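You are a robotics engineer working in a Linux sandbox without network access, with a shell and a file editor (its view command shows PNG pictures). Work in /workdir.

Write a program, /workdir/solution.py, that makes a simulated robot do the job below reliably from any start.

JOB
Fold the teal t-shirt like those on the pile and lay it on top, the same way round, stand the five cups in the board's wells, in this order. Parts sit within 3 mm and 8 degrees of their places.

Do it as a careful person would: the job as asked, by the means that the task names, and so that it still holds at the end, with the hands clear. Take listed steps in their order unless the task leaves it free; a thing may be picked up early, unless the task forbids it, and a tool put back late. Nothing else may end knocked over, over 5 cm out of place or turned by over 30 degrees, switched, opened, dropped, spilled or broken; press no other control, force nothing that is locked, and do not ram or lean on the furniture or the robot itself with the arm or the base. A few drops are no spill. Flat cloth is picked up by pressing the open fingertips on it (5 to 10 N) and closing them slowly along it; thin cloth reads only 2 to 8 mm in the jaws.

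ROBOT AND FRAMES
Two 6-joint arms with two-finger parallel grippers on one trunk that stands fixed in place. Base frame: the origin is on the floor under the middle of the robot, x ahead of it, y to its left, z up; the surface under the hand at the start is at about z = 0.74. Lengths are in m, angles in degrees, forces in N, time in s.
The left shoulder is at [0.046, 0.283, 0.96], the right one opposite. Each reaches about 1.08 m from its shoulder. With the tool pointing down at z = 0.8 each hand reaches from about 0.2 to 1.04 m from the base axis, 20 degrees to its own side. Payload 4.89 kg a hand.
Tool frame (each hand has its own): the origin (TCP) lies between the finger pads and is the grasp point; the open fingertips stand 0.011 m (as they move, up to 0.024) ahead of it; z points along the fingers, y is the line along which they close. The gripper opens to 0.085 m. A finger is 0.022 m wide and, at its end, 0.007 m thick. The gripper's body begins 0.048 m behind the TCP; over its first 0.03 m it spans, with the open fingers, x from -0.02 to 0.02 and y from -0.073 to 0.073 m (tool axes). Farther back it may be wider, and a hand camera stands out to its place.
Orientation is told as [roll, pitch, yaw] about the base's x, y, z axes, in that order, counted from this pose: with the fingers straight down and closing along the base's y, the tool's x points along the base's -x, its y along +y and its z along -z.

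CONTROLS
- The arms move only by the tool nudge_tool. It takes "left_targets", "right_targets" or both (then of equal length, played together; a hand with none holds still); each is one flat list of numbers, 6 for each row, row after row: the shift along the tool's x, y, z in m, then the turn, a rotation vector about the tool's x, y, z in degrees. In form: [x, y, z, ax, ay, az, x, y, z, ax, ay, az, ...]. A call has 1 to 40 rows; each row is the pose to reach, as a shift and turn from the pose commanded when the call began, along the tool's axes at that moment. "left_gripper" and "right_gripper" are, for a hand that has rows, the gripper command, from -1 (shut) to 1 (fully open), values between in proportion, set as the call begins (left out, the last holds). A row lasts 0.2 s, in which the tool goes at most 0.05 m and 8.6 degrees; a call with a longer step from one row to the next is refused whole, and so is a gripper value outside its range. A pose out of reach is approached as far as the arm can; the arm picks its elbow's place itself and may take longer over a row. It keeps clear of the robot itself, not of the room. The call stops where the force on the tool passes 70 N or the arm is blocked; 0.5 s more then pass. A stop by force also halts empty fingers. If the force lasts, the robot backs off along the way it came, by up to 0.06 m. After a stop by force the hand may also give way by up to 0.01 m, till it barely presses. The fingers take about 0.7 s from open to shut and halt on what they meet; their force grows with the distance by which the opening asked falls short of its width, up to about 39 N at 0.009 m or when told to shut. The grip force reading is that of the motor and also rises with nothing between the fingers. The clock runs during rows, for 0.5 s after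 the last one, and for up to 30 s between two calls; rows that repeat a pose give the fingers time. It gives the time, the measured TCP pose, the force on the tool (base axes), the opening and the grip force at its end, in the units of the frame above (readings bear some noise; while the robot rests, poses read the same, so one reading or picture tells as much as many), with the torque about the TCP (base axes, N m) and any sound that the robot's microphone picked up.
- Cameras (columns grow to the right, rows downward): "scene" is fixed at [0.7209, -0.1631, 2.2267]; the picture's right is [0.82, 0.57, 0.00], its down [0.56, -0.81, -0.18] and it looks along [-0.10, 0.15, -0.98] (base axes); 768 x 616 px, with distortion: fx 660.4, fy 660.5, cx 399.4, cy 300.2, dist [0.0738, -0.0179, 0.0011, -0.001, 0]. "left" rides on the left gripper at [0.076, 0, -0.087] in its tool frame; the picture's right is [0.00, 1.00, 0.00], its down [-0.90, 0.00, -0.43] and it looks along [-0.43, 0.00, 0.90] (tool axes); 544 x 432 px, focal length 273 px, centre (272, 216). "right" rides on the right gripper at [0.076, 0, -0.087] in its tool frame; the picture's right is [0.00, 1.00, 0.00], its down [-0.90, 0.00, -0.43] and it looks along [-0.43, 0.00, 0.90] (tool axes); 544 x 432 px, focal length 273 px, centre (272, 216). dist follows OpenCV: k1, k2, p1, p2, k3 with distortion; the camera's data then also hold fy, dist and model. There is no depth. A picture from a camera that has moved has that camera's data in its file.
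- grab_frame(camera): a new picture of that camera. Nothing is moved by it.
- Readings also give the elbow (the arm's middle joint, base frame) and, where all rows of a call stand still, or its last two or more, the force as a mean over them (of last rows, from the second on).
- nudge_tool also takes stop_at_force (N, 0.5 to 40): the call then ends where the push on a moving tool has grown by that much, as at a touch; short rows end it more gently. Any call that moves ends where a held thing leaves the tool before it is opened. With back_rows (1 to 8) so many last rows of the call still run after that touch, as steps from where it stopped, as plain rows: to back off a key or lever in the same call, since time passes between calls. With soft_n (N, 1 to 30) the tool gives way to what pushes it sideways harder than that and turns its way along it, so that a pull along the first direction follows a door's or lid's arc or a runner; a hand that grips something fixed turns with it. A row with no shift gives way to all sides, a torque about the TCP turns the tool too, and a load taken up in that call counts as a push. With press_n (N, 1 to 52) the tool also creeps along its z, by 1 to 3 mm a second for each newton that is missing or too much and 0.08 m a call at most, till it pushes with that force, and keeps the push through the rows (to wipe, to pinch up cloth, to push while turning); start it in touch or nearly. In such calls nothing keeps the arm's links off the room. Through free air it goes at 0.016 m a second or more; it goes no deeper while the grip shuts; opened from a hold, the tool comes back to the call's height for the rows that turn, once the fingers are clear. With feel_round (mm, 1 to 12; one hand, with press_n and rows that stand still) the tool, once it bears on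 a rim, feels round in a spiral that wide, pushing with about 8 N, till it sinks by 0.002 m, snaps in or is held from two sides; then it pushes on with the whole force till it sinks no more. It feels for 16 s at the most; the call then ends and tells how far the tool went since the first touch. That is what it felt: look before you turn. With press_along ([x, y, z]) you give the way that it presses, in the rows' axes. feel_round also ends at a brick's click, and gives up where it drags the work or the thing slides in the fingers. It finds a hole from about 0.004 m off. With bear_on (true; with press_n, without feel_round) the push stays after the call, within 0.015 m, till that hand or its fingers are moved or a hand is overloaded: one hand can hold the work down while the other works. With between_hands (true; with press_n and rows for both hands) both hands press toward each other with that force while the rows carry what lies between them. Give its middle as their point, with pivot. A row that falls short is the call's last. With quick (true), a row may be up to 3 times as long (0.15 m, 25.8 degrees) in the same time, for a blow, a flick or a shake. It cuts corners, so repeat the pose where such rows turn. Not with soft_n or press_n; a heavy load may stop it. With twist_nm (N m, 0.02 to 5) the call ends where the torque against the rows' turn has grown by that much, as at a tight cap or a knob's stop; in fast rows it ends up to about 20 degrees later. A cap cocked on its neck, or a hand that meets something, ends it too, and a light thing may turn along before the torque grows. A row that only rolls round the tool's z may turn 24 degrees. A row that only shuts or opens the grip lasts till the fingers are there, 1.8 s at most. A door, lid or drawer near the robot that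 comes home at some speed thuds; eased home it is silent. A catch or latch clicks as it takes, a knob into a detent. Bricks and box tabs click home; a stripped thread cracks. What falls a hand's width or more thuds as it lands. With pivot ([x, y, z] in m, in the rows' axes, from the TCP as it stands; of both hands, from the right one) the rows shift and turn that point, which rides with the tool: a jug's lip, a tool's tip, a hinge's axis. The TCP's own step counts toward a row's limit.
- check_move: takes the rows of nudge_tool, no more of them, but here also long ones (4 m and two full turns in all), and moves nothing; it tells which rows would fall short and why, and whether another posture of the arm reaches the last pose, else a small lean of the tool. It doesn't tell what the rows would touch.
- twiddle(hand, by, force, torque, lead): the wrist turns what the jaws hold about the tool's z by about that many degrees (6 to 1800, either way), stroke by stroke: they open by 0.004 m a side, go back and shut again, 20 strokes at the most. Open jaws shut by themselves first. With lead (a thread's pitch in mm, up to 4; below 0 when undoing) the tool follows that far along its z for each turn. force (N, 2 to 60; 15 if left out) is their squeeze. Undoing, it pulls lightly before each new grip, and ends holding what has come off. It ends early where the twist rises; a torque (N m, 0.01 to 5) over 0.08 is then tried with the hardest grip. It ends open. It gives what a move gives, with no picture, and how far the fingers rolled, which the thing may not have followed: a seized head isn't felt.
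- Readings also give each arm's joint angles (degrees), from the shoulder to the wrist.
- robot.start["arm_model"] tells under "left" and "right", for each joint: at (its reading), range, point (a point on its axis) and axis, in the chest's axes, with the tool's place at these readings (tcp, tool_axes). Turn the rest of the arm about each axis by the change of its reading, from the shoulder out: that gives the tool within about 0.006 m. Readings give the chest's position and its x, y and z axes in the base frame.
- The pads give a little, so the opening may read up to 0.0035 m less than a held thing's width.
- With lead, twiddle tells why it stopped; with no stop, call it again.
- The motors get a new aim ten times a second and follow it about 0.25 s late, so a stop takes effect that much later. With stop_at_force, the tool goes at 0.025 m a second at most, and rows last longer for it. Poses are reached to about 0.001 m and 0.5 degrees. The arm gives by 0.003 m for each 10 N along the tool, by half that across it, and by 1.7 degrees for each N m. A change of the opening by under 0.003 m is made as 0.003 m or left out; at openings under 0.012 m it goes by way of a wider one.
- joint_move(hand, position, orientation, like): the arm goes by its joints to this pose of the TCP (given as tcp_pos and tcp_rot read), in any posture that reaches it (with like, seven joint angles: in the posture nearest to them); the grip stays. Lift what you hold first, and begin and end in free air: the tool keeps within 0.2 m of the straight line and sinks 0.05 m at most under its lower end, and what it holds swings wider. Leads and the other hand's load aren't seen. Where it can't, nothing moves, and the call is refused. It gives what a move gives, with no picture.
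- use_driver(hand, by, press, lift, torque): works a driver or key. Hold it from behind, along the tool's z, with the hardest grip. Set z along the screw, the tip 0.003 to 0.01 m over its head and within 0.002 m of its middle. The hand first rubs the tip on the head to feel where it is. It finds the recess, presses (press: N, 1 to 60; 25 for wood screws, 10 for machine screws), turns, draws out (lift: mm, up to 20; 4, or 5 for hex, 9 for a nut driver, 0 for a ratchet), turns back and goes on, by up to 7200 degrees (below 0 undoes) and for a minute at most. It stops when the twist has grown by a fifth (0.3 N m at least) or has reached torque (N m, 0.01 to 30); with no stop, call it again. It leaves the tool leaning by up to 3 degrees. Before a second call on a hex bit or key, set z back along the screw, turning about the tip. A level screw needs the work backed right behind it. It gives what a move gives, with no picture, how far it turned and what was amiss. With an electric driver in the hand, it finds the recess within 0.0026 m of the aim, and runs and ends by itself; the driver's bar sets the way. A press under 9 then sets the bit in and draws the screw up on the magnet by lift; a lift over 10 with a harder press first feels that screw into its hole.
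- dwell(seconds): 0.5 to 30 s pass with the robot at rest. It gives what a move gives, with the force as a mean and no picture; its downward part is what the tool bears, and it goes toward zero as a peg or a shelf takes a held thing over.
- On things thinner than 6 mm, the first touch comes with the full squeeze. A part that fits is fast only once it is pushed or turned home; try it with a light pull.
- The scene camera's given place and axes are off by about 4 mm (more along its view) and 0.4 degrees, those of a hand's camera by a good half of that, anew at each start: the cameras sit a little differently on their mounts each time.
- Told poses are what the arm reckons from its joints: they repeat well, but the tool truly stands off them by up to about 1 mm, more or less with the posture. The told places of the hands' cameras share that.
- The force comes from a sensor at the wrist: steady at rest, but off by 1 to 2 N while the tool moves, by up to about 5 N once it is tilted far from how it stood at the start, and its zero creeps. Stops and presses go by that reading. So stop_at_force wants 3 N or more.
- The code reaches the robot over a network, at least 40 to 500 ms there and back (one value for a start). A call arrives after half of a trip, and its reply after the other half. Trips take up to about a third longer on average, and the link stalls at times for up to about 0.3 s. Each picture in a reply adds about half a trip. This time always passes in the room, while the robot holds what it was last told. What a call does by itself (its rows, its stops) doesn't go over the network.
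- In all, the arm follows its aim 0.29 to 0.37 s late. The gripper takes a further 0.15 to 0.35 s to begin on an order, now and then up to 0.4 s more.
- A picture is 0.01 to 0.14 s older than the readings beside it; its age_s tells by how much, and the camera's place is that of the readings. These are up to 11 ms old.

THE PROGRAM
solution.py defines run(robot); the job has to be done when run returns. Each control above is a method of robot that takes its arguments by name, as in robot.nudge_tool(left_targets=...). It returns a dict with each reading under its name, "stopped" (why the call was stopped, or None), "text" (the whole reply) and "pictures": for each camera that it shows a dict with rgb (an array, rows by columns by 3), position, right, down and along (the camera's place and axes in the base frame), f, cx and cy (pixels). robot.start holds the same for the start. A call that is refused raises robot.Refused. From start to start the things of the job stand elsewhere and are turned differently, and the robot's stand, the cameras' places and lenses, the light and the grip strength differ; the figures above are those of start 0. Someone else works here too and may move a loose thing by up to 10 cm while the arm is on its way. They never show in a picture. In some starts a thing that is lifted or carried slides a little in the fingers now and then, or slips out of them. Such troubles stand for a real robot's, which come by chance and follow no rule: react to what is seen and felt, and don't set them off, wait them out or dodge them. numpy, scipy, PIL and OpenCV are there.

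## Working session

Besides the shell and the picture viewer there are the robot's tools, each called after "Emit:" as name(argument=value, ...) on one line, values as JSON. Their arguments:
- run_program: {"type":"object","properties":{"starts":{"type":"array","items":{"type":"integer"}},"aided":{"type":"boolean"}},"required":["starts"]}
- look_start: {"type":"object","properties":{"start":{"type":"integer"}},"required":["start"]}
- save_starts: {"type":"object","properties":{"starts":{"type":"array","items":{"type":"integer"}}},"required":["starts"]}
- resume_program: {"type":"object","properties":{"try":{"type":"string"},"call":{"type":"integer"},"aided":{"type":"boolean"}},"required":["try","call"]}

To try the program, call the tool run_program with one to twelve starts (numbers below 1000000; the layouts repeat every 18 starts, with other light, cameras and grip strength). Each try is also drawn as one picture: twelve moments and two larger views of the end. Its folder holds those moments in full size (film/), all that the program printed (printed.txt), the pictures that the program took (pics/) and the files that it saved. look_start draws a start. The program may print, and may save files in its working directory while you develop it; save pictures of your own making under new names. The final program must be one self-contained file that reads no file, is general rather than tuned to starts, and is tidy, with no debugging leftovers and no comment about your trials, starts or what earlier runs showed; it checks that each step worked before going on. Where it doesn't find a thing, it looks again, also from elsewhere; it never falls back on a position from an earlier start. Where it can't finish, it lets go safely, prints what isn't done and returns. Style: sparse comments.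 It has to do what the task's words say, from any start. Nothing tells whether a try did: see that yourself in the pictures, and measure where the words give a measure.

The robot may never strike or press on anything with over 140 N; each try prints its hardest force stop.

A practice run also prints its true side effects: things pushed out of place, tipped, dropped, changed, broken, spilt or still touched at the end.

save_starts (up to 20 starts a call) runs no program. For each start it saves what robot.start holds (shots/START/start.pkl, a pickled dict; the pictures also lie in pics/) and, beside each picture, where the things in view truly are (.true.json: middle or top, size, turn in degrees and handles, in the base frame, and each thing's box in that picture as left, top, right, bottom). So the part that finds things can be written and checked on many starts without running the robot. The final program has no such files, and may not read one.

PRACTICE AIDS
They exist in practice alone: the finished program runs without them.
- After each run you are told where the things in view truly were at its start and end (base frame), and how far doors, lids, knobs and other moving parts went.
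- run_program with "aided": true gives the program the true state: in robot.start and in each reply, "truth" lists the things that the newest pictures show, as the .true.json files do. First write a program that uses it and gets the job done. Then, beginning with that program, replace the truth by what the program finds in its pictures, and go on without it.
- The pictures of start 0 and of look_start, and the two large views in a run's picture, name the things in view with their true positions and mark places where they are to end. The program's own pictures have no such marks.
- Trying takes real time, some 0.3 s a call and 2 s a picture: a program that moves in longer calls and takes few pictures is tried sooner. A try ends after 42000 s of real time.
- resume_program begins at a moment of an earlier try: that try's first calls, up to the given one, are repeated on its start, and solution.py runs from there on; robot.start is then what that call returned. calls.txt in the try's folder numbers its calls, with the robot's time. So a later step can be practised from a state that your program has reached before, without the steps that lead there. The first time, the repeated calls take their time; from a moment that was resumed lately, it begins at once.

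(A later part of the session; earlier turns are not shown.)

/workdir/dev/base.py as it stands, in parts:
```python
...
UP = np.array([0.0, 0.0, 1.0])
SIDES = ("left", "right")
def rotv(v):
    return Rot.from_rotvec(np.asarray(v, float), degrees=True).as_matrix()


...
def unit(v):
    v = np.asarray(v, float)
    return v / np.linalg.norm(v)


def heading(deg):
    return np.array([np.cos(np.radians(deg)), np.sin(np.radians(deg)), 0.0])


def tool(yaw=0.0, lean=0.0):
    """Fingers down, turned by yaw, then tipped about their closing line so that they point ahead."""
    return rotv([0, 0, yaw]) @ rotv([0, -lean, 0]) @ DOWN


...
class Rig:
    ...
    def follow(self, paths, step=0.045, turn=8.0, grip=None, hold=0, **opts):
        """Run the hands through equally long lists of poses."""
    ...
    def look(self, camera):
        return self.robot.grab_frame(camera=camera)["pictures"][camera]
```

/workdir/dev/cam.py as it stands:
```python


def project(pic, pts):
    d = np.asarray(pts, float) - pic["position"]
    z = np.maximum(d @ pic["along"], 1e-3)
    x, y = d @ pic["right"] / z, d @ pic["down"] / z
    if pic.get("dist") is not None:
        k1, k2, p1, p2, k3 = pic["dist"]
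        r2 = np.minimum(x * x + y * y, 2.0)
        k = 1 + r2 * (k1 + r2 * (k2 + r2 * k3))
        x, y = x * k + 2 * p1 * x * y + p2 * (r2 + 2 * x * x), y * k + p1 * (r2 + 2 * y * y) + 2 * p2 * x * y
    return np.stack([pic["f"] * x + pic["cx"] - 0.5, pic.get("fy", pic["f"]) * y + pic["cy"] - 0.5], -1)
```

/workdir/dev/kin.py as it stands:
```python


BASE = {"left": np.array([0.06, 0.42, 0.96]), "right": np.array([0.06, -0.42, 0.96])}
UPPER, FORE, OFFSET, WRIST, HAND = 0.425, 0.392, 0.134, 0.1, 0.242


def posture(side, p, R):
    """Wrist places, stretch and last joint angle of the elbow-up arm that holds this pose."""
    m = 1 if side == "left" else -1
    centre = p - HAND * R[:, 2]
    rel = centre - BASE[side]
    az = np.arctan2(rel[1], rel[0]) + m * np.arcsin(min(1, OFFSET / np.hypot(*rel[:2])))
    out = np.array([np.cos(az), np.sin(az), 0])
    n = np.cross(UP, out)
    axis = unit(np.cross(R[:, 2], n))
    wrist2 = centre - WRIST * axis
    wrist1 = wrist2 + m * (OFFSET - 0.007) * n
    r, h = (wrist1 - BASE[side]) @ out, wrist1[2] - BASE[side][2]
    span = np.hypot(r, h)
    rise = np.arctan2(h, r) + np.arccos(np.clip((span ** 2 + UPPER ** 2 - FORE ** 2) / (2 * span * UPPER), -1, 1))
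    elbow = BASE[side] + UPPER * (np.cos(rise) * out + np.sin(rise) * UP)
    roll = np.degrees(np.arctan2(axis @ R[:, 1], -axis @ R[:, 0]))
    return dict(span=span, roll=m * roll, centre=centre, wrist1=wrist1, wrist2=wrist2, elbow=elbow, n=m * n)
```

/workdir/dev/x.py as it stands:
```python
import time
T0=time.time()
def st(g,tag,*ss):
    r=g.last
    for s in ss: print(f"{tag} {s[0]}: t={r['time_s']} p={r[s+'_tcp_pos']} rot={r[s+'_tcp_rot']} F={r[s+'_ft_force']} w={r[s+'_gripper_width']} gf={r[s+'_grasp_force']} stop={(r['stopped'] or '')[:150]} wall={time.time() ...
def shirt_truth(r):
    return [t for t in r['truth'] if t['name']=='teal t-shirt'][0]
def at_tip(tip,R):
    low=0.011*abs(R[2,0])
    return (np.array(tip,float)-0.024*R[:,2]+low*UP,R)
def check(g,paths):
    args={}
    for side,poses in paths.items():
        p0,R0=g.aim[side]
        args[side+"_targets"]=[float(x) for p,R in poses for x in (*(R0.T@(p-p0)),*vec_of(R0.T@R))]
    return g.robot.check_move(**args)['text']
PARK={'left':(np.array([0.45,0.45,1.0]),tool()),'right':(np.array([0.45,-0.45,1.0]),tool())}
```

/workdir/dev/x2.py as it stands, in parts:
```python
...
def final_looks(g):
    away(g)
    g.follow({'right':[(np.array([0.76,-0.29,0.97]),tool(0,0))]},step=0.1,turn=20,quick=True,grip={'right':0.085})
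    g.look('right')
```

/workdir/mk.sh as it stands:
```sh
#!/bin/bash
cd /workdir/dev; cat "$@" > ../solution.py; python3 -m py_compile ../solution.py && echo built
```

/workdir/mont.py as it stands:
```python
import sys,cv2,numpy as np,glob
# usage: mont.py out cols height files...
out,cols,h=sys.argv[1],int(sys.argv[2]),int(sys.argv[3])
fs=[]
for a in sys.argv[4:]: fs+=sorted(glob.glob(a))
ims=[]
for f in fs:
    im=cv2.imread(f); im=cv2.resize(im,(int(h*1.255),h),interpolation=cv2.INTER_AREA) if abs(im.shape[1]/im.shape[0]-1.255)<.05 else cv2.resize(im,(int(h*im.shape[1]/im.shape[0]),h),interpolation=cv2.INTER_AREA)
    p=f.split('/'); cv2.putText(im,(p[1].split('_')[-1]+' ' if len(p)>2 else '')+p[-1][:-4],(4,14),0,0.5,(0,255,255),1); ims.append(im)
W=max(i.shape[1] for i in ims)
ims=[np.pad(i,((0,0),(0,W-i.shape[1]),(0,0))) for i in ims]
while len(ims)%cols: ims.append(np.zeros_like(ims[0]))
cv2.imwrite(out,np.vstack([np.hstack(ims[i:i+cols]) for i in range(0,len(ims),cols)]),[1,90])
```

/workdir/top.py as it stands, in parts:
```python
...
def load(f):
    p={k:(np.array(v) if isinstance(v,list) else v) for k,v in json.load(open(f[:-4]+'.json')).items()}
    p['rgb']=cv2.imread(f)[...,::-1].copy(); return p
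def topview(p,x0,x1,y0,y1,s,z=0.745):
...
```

Emit:
resume_program(try="006_start5", call=39, aided=true)

```text
start 5: the program ran to its end; ended at 86 s after 22 calls; force stops 0; side effects: none; picture: runs/010_start5/film.png
truly, at the start (base frame, m): teal t-shirt middle [0.684, 0.05, 0.742], its own corners (two of the hem, then the upper outer ends) [[0.916, 0.216, 0.742], [0.915, -0.117, 0.742], [0.569, -0.203, 0.743], [0.569, 0.302, 0.743]], the middle of its top edge [0.481, 0.05, 0.742], 100% lying open; prize board middle [0.749, 0.432, 0.75], turned -172.0 degrees; prize cup middle [0.672, -0.459, 0.771], turned -148.0 degrees; prize cup middle [0.494, -0.184, 0.771], turned -74.0 degrees; prize cup middle [0.643, -0.239, 0.771], turned 59.0 degrees; prize cup middle [0.578, -0.373, 0.771], turned -13.0 degrees; prize cup middle [0.55, -0.438, 0.771], turned 40.0 degrees
truly, at the end (base frame, m): teal t-shirt middle [0.808, -0.315, 0.793], its own corners (two of the hem, then the upper outer ends) [[0.888, -0.277, 0.805], [0.879, -0.403, 0.797], [0.862, -0.327, 0.786], [0.851, -0.335, 0.795]], the middle of its top edge [0.909, -0.323, 0.787], 30% lying open; prize board middle [0.749, 0.432, 0.75], turned -172.0 degrees; prize cup middle [0.672, -0.459, 0.771], turned -148.0 degrees; prize cup middle [0.491, -0.182, 0.771], turned -73.0 degrees; prize cup middle [0.643, -0.239, 0.771], turned 59.0 degrees; prize cup middle [0.578, -0.373, 0.771], turned -13.0 degrees; prize cup middle [0.55, -0.438, 0.771], turned 40.0 degrees; folded teal t-shirt middle [0.822, -0.303, 0.771], turned -98.0 degrees; folded teal t-shirt middle [0.815, -0.308, 0.75], turned -100.0 degrees
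press l: t=64.2 p=[0.7227, 0.1552, 0.7729] rot=[18.2, -28.4, -103.0] F=[-0.7, -0.5, -0.5] w=0.0376 gf=0.1 stop= wall=31
press r: t=64.2 p=[0.7114, -0.005, 0.7738] rot=[-18.3, -28.9, 95.1] F=[1.4, -1.2, 0.8] w=0.0384 gf=0.0 stop= wall=31
shut l: t=66.8 p=[0.7236, 0.1549, 0.7713] rot=[18.5, -28.6, -103.3] F=[-1.9, -0.8, 6.1] w=0.0064 gf=33.5 stop= wall=71
shut r: t=66.8 p=[0.712, -0.0042, 0.7723] rot=[-18.7, -29.0, 95.3] F=[0.3, -0.7, 6.8] w=0.0064 gf=33.4 stop= wall=71
up l: t=69.8 p=[0.8468, 0.15, 1.036] rot=[38.6, -24.2, -112.1] F=[-1.1, -2.2, -2.5] w=0.0061 gf=33.5 stop= wall=119
up r: t=69.8 p=[0.8363, -0.0169, 1.035] rot=[-38.2, -24.1, 103.8] F=[1.3, 0.8, 0.1] w=0.0061 gf=33.7 stop= wall=119
left [np.float64(0.739), np.float64(0.79), np.float64(0.787), np.float64(0.763), np.float64(0.723), np.float64(0.678), np.float64(0.658), np.float64(0.645)] [np.float64(1.094), np.float64(1.044), np.float64(1.009), np.float64(0.969), np.float64(0.939), np.float64(0.904), np.float64(0.898), np.float64(0.884)]
right [np.float64(0.502), np.float64(0.557), np.float64(0.552), np.float64(0.524), np.float64(0.475), np.float64(0.42), np.float64(0.397), np.float64(0.379)] [np.float64(1.106), np.float64(1.05), np.float64(1.015), np.float64(0.975), np.float64(0.949), np.float64(0.917), np.float64(0.915), np.float64(0.901)]
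every row is in reach
touch l: t=73.8 p=[0.8966, -0.2291, 0.9899] rot=[63.3, -14.5, -124.4] F=[0.2, -2.4, -1.6] w=0.0056 gf=33.7 stop= wall=220
touch r: t=73.8 p=[0.8731, -0.3951, 0.9917] rot=[-62.9, -14.3, 108.1] F=[1.1, 0.8, 0.3] w=0.0056 gf=34.6 stop= wall=220
down l: t=77.3 p=[0.7194, -0.204, 0.8103] rot=[49.1, -20.6, -120.3] F=[0.6, -2.2, -1.1] w=0.0056 gf=33.6 stop= wall=331
down r: t=77.3 p=[0.694, -0.3701, 0.8128] rot=[-48.8, -20.6, 103.8] F=[2.4, 0.7, 1.7] w=0.0056 gf=33.7 stop= wall=331
{'own_corners': [[0.888, -0.277, 0.805], [0.879, -0.403, 0.797], [0.862, -0.327, 0.786], [0.851, -0.335, 0.795]], 'neck': [0.909, -0.323, 0.787], 'top_z': 0.813}
```

```bash
cd /workdir; python3 mont.py v/b.jpg 5 280 $(ls runs/010*/pics/0[0-9][0-9]_*.png | tail -10)
```

```text
(no output)
```

View /workdir/v/b.jpg

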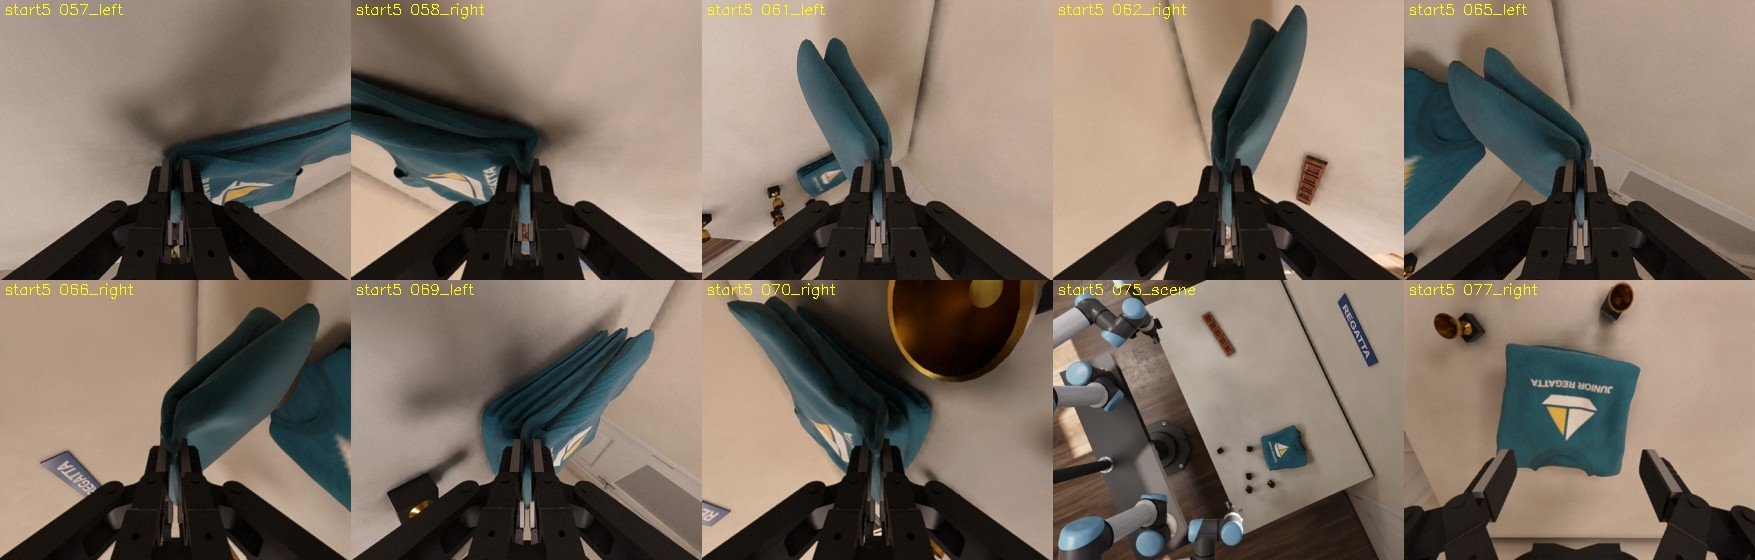

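```bash
cd /workdir
python3 - <<'EOF'
import sys; sys.argv=['x']
exec(open('top.py').read().split("if __name__")[0])
a=topview(load('runs/010_start5/pics/075_scene.png'),0.65,0.97,-0.47,-0.15,1700,0.79)
b=topview(load('runs/010_start5/pics/077_right.png'),0.65,0.97,-0.47,-0.15,1700,0.80)
c=topview(load('runs/006_start5/pics/048_scene.png'),0.65,0.97,-0.47,-0.15,1700,0.775)
cv2.imwrite('v/a.jpg',np.hstack([c,a,b]))
EOF
```

```text
(no output)
```

View /workdir/v/a.jpg

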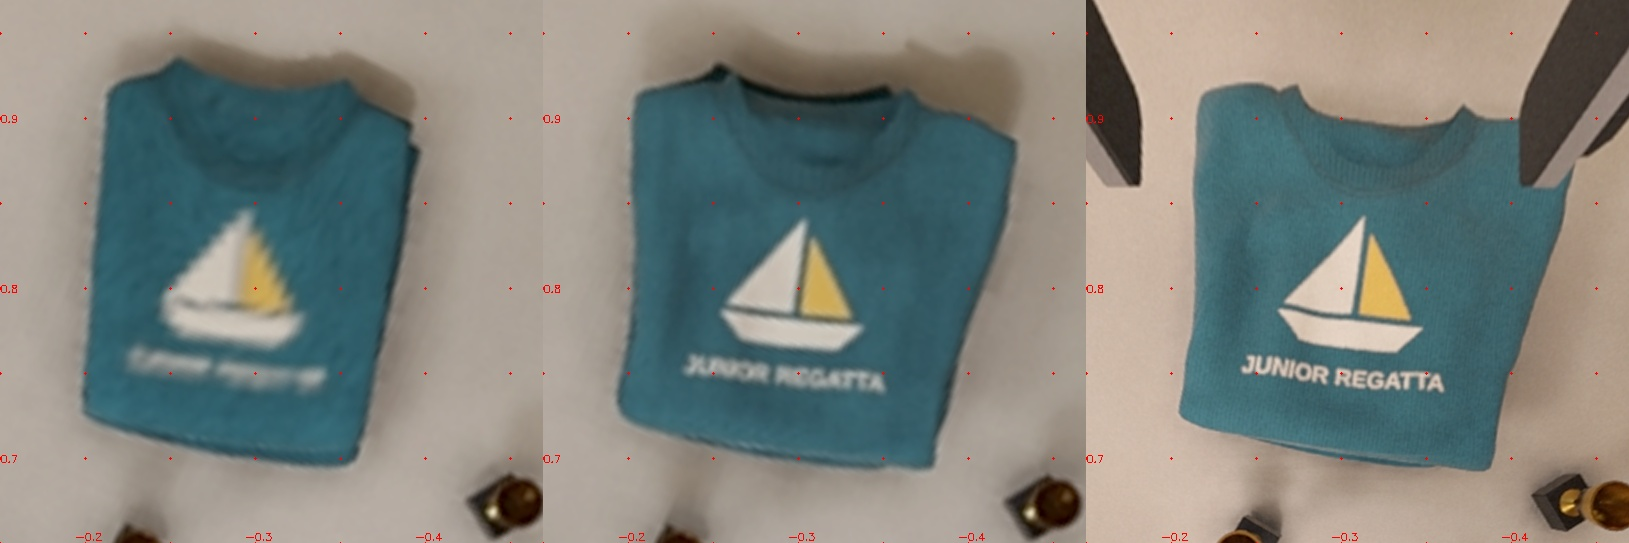

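```bash
cd /workdir/dev
cat > e9.py <<'EOF'
def edge(az,m,pitch,lean):
    return rotv([0,0,az])@rotv([-m*pitch,0,0])@tool(0,lean)
M={'left':1,'right':-1}
def run(robot):
    g=Rig(robot)
    az=-4; e=heading(az); n=heading(az+90); w=0.046
    C=np.array([0.812,0.065,0.742]); half=0.109
    R={s:edge(az,M[s],16,25) for s in SIDES}
    a={s:C+M[s]*(half-w/2)*n+UP*0.007 for s in SIDES}
    g.follow({s:[at_tip(a[s]+UP*0.08,R[s])] for s in a},step=0.1,turn=20,quick=True,grip={s:w for s in a}); st(g,'over',*a)
    g.follow({s:[at_tip(a[s]+UP*0.016,R[s])] for s in a})
    al=[float(x) for x in unit(sum(-R[s][2] for s in a))]
    g.follow({s:[at_tip(a[s]+UP*0.002,R[s])] for s in a},press_n=7,press_along=al); st(g,'press',*a)
    for s in a: g.look(s)
    g.follow({s:[g.aim[s]] for s in a},press_n=7,press_along=al,grip={s:0 for s in a}); st(g,'shut',*a)
    for s in a: g.look(s)
    def both(pts):
        return {s:[at_tip(c+M[s]*h*heading(z+90),edge(z,M[s],p,25)) for c,z,h,p in pts] for s in SIDES}
    g.follow(both([(C+UP*0.03,az,0.08,18),(C+UP*0.08,az,0.074,22),(C+UP*0.16,az,0.074,22)]),step=0.03); st(g,'up',*a)
    for s in a: g.look(s)
    pz=-8; pe=heading(pz); N=np.array([0.820,-0.303,0.783])
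    g.follow(both([(N+UP*0.12,pz,0.074,22),(N+UP*0.07,pz,0.074,22)])); st(g,'touch',*a)
    for s in a: g.look(s)
    g.follow(both([(N+UP*0.03,pz,0.078,25),(N+UP*0.012,pz,0.086,30)]),step=0.02); st(g,'down',*a)
    g.follow({s:[g.aim[s]] for s in a},grip={s:0.03 for s in a},hold=1)
    g.follow({s:[(g.aim[s][0]+M[s]*0.03*heading(pz+90)+0.025*UP,g.aim[s][1])] for s in a},step=0.015)
    final_looks(g)
EOF
../mk.sh base.py kin.py x.py x2.py e9.py
```

```text
built
```

Emit:
resume_program(try="006_start5", call=39, aided=true)

```text
start 5: the program ran to its end; ended at 87 s after 21 calls; force stops 0; side effects: none; picture: runs/011_start5/film.png
truly, at the start (base frame, m): teal t-shirt middle [0.684, 0.05, 0.742], its own corners (two of the hem, then the upper outer ends) [[0.916, 0.216, 0.742], [0.915, -0.117, 0.742], [0.569, -0.203, 0.743], [0.569, 0.302, 0.743]], the middle of its top edge [0.481, 0.05, 0.742], 100% lying open; prize board middle [0.749, 0.432, 0.75], turned -172.0 degrees; prize cup middle [0.672, -0.459, 0.771], turned -148.0 degrees; prize cup middle [0.494, -0.184, 0.771], turned -74.0 degrees; prize cup middle [0.643, -0.239, 0.771], turned 59.0 degrees; prize cup middle [0.578, -0.373, 0.771], turned -13.0 degrees; prize cup middle [0.55, -0.438, 0.771], turned 40.0 degrees
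truly, at the end (base frame, m): teal t-shirt middle [0.812, -0.308, 0.797], its own corners (two of the hem, then the upper outer ends) [[0.899, -0.275, 0.793], [0.866, -0.395, 0.789], [0.85, -0.321, 0.789], [0.845, -0.258, 0.79]], the middle of its top edge [0.879, -0.332, 0.786], 26% lying open; prize board middle [0.749, 0.432, 0.75], turned -172.0 degrees; prize cup middle [0.672, -0.459, 0.771], turned -148.0 degrees; prize cup middle [0.491, -0.182, 0.771], turned -73.0 degrees; prize cup middle [0.643, -0.239, 0.771], turned 59.0 degrees; prize cup middle [0.578, -0.373, 0.771], turned -13.0 degrees; prize cup middle [0.55, -0.438, 0.771], turned 40.0 degrees; folded teal t-shirt middle [0.822, -0.303, 0.771], turned -98.0 degrees; folded teal t-shirt middle [0.815, -0.308, 0.75], turned -100.0 degrees
over l: t=60.9 p=[0.8084, 0.1575, 0.8544] rot=[-17.3, -23.9, 2.9] F=[-0.4, -0.6, -1.8] w=0.0456 gf=0.0 stop= wall=2
over r: t=60.9 p=[0.7958, -0.0268, 0.8548] rot=[17.6, -23.9, -11.4] F=[0.1, -0.9, 0.5] w=0.0464 gf=0.1 stop= wall=2
press l: t=64.2 p=[0.808, 0.1565, 0.7731] rot=[-17.3, -23.9, 2.9] F=[-0.7, -0.7, -0.9] w=0.0456 gf=0.1 stop= wall=17
press r: t=64.2 p=[0.796, -0.0258, 0.775] rot=[17.6, -23.9, -11.3] F=[0.3, -0.2, 1.6] w=0.0464 gf=0.0 stop= wall=17
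shut l: t=67.6 p=[0.8077, 0.1532, 0.7713] rot=[-17.6, -24.1, 3.0] F=[-1.6, -1.9, 6.8] w=0.0016 gf=33.3 stop= wall=123
shut r: t=67.6 p=[0.7959, -0.0222, 0.772] rot=[17.9, -24.2, -11.4] F=[0.4, 2.5, 7.1] w=0.0067 gf=23.6 stop= wall=123
up l: t=70.2 p=[0.8073, 0.1484, 0.9218] rot=[-23.9, -23.0, 6.2] F=[0.2, -0.7, -1.6] w=0.0013 gf=34.2 stop= wall=214
up r: t=70.2 p=[0.7963, -0.017, 0.9228] rot=[23.6, -22.7, -13.9] F=[0.4, -0.7, 0.1] w=0.0061 gf=21.4 stop= wall=214
touch l: t=73.9 p=[0.8229, -0.2196, 0.8716] rot=[-23.7, -23.1, 2.0] F=[-0.2, -0.5, -0.7] w=0.0013 gf=33.9 stop= wall=320
touch r: t=73.9 p=[0.798, -0.3844, 0.8749] rot=[23.4, -22.8, -17.7] F=[0.2, -0.8, 0.5] w=0.0061 gf=21.2 stop= wall=320
down l: t=76.3 p=[0.8246, -0.2059, 0.8154] rot=[-32.7, -21.5, 5.4] F=[-0.4, -3.5, 4.3] w=0.0008 gf=33.4 stop= wall=377
down r: t=76.3 p=[0.795, -0.3985, 0.8167] rot=[32.3, -21.3, -21.1] F=[1.7, 1.3, 2.8] w=0.0061 gf=21.6 stop= wall=377
{'own_corners': [[0.899, -0.275, 0.793], [0.866, -0.395, 0.789], [0.85, -0.321, 0.789], [0.845, -0.258, 0.79]], 'neck': [0.879, -0.332, 0.786], 'top_z': 0.831}
```

```bash
cd /workdir; python3 mont.py v/b.jpg 5 280 $(ls runs/011*/pics/0[0-9][0-9]_*.png | tail -10)
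```

```text
(no output)
```

View /workdir/v/b.jpg

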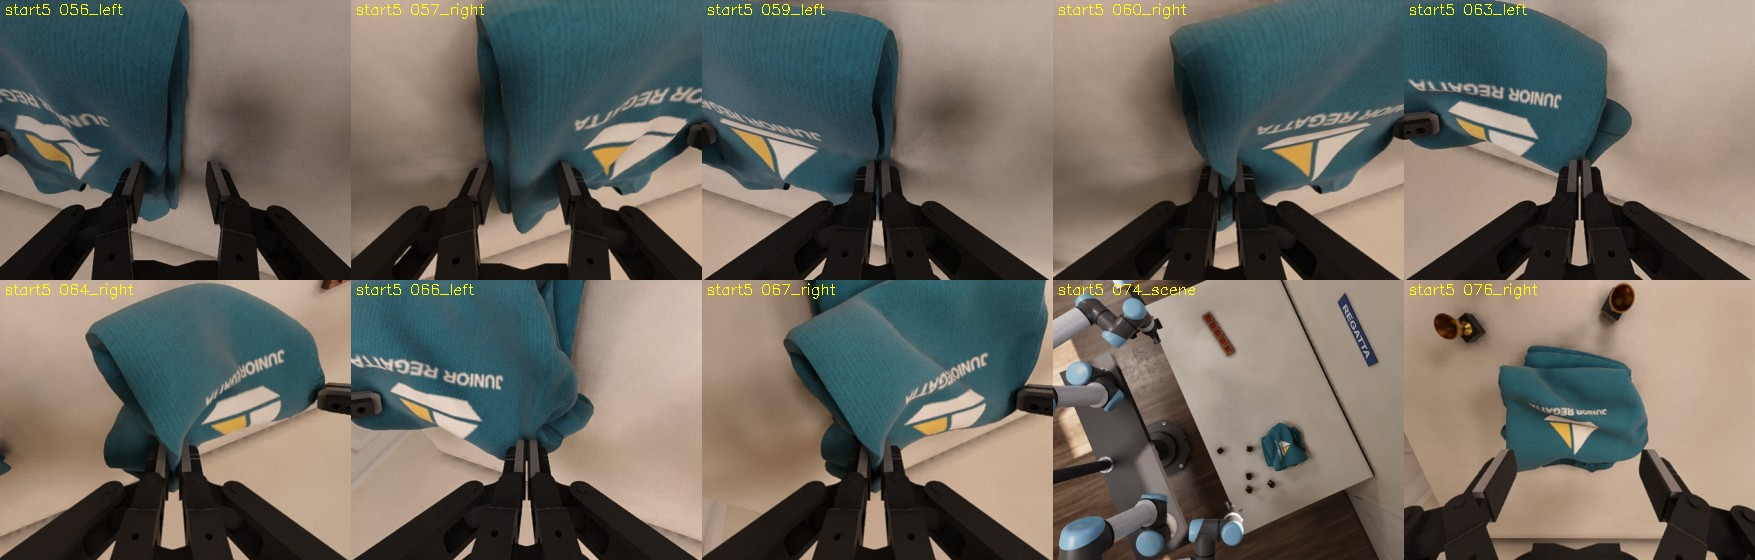

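```bash
cd /workdir; ls dev runs v | head -100; cat dev/base.py
```

```text
dev:
base.py
cam.py
e1.py
e2.py
e3.py
e4.py
e5.py
e6.py
e7.py
e8.py
e9.py
kin.py
x.py
x2.py

runs:
002_start10
003_start1
004_start1
004_start17
004_start5
005_start1
005_start5
006_start5
007_start5
008_start5
009_start5
010_start5
011_start5

v:
a.jpg
b.jpg
m0.jpg
m1.jpg
m2.jpg
import numpy as np
import cv2
from scipy.spatial.transform import Rotation as Rot

DOWN = np.diag([-1.0, 1.0, -1.0])
UP = np.array([0.0, 0.0, 1.0])
SIDES = ("left", "right")


def rotv(v):
    return Rot.from_rotvec(np.asarray(v, float), degrees=True).as_matrix()


def vec_of(R):
    return Rot.from_matrix(R).as_rotvec(degrees=True)


def unit(v):
    v = np.asarray(v, float)
    return v / np.linalg.norm(v)


def heading(deg):
    return np.array([np.cos(np.radians(deg)), np.sin(np.radians(deg)), 0.0])


def tool(yaw=0.0, lean=0.0):
    """Fingers down, turned by yaw, then tipped about their closing line so that they point ahead."""
    return rotv([0, 0, yaw]) @ rotv([0, -lean, 0]) @ DOWN


def blend(a, b, t):
    return a[0] + t * (b[0] - a[0]), a[1] @ rotv(t * vec_of(a[1].T @ b[1]))


class Rig:
    def __init__(self, robot):
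        self.robot = robot
        self.last = robot.start
        self.aim = {s: self.pose(s) for s in SIDES}

    def pose(self, side):
        rpy = self.last[side + "_tcp_rot"]
        return (np.array(self.last[side + "_tcp_pos"], float),
                Rot.from_euler("xyz", rpy, degrees=True).as_matrix() @ DOWN)

    def width(self, side):
        return self.last[side + "_gripper_width"]

    def force(self, side):
        return np.array(self.last[side + "_ft_force"], float)

    def send(self, rows, grip=None, **opts):
        args = dict(opts)
        for side, poses in rows.items():
            p0, R0 = self.aim[side]
            args[side + "_targets"] = [float(x) for p, R in poses for x in (*(R0.T @ (p - p0)), *vec_of(R0.T @ R))]
            if grip and side in grip:
                args[side + "_gripper"] = float(np.clip(grip[side] / 0.0425 - 1, -1, 1))
        self.last = self.robot.nudge_tool(**args)
        for side, poses in rows.items():
            p, R = self.pose(side)
            off = np.linalg.norm(p - poses[-1][0])
            self.aim[side] = (p, R) if self.last["stopped"] or "press_n" in opts or off > 0.008 else poses[-1]
        return self.last["stopped"]

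    def follow(self, paths, step=0.045, turn=8.0, grip=None, hold=0, **opts):
        """Run the hands through equally long lists of poses."""
        rows = {s: [] for s in paths}
        prev = {s: self.aim[s] for s in paths}
        for k in range(len(next(iter(paths.values())))):
            n = 1
            for s in paths:
                a, b = prev[s], paths[s][k]
                n = max(n, np.linalg.norm(b[0] - a[0]) / step, np.linalg.norm(vec_of(a[1].T @ b[1])) / turn)
            n = int(np.ceil(n))
            for s in paths:
                rows[s] += [blend(prev[s], paths[s][k], (i + 1) / n) for i in range(n)]
                prev[s] = paths[s][k]
        for s in paths:
            rows[s] += [prev[s]] * hold
        for i in range(0, len(next(iter(rows.values()))), 40):
            stopped = self.send({s: r[i:i + 40] for s, r in rows.items()}, grip if i == 0 else None, **opts)
            if stopped:
                return stopped
        return None

    def go(self, side, p, R=None, grip=None, **opts):
        R = self.aim[side][1] if R is None else R
        return self.follow({side: [(np.array(p, float), R)]}, grip=None if grip is None else {side: grip}, **opts)

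    def look(self, camera):
        return self.robot.grab_frame(camera=camera)["pictures"][camera]
```

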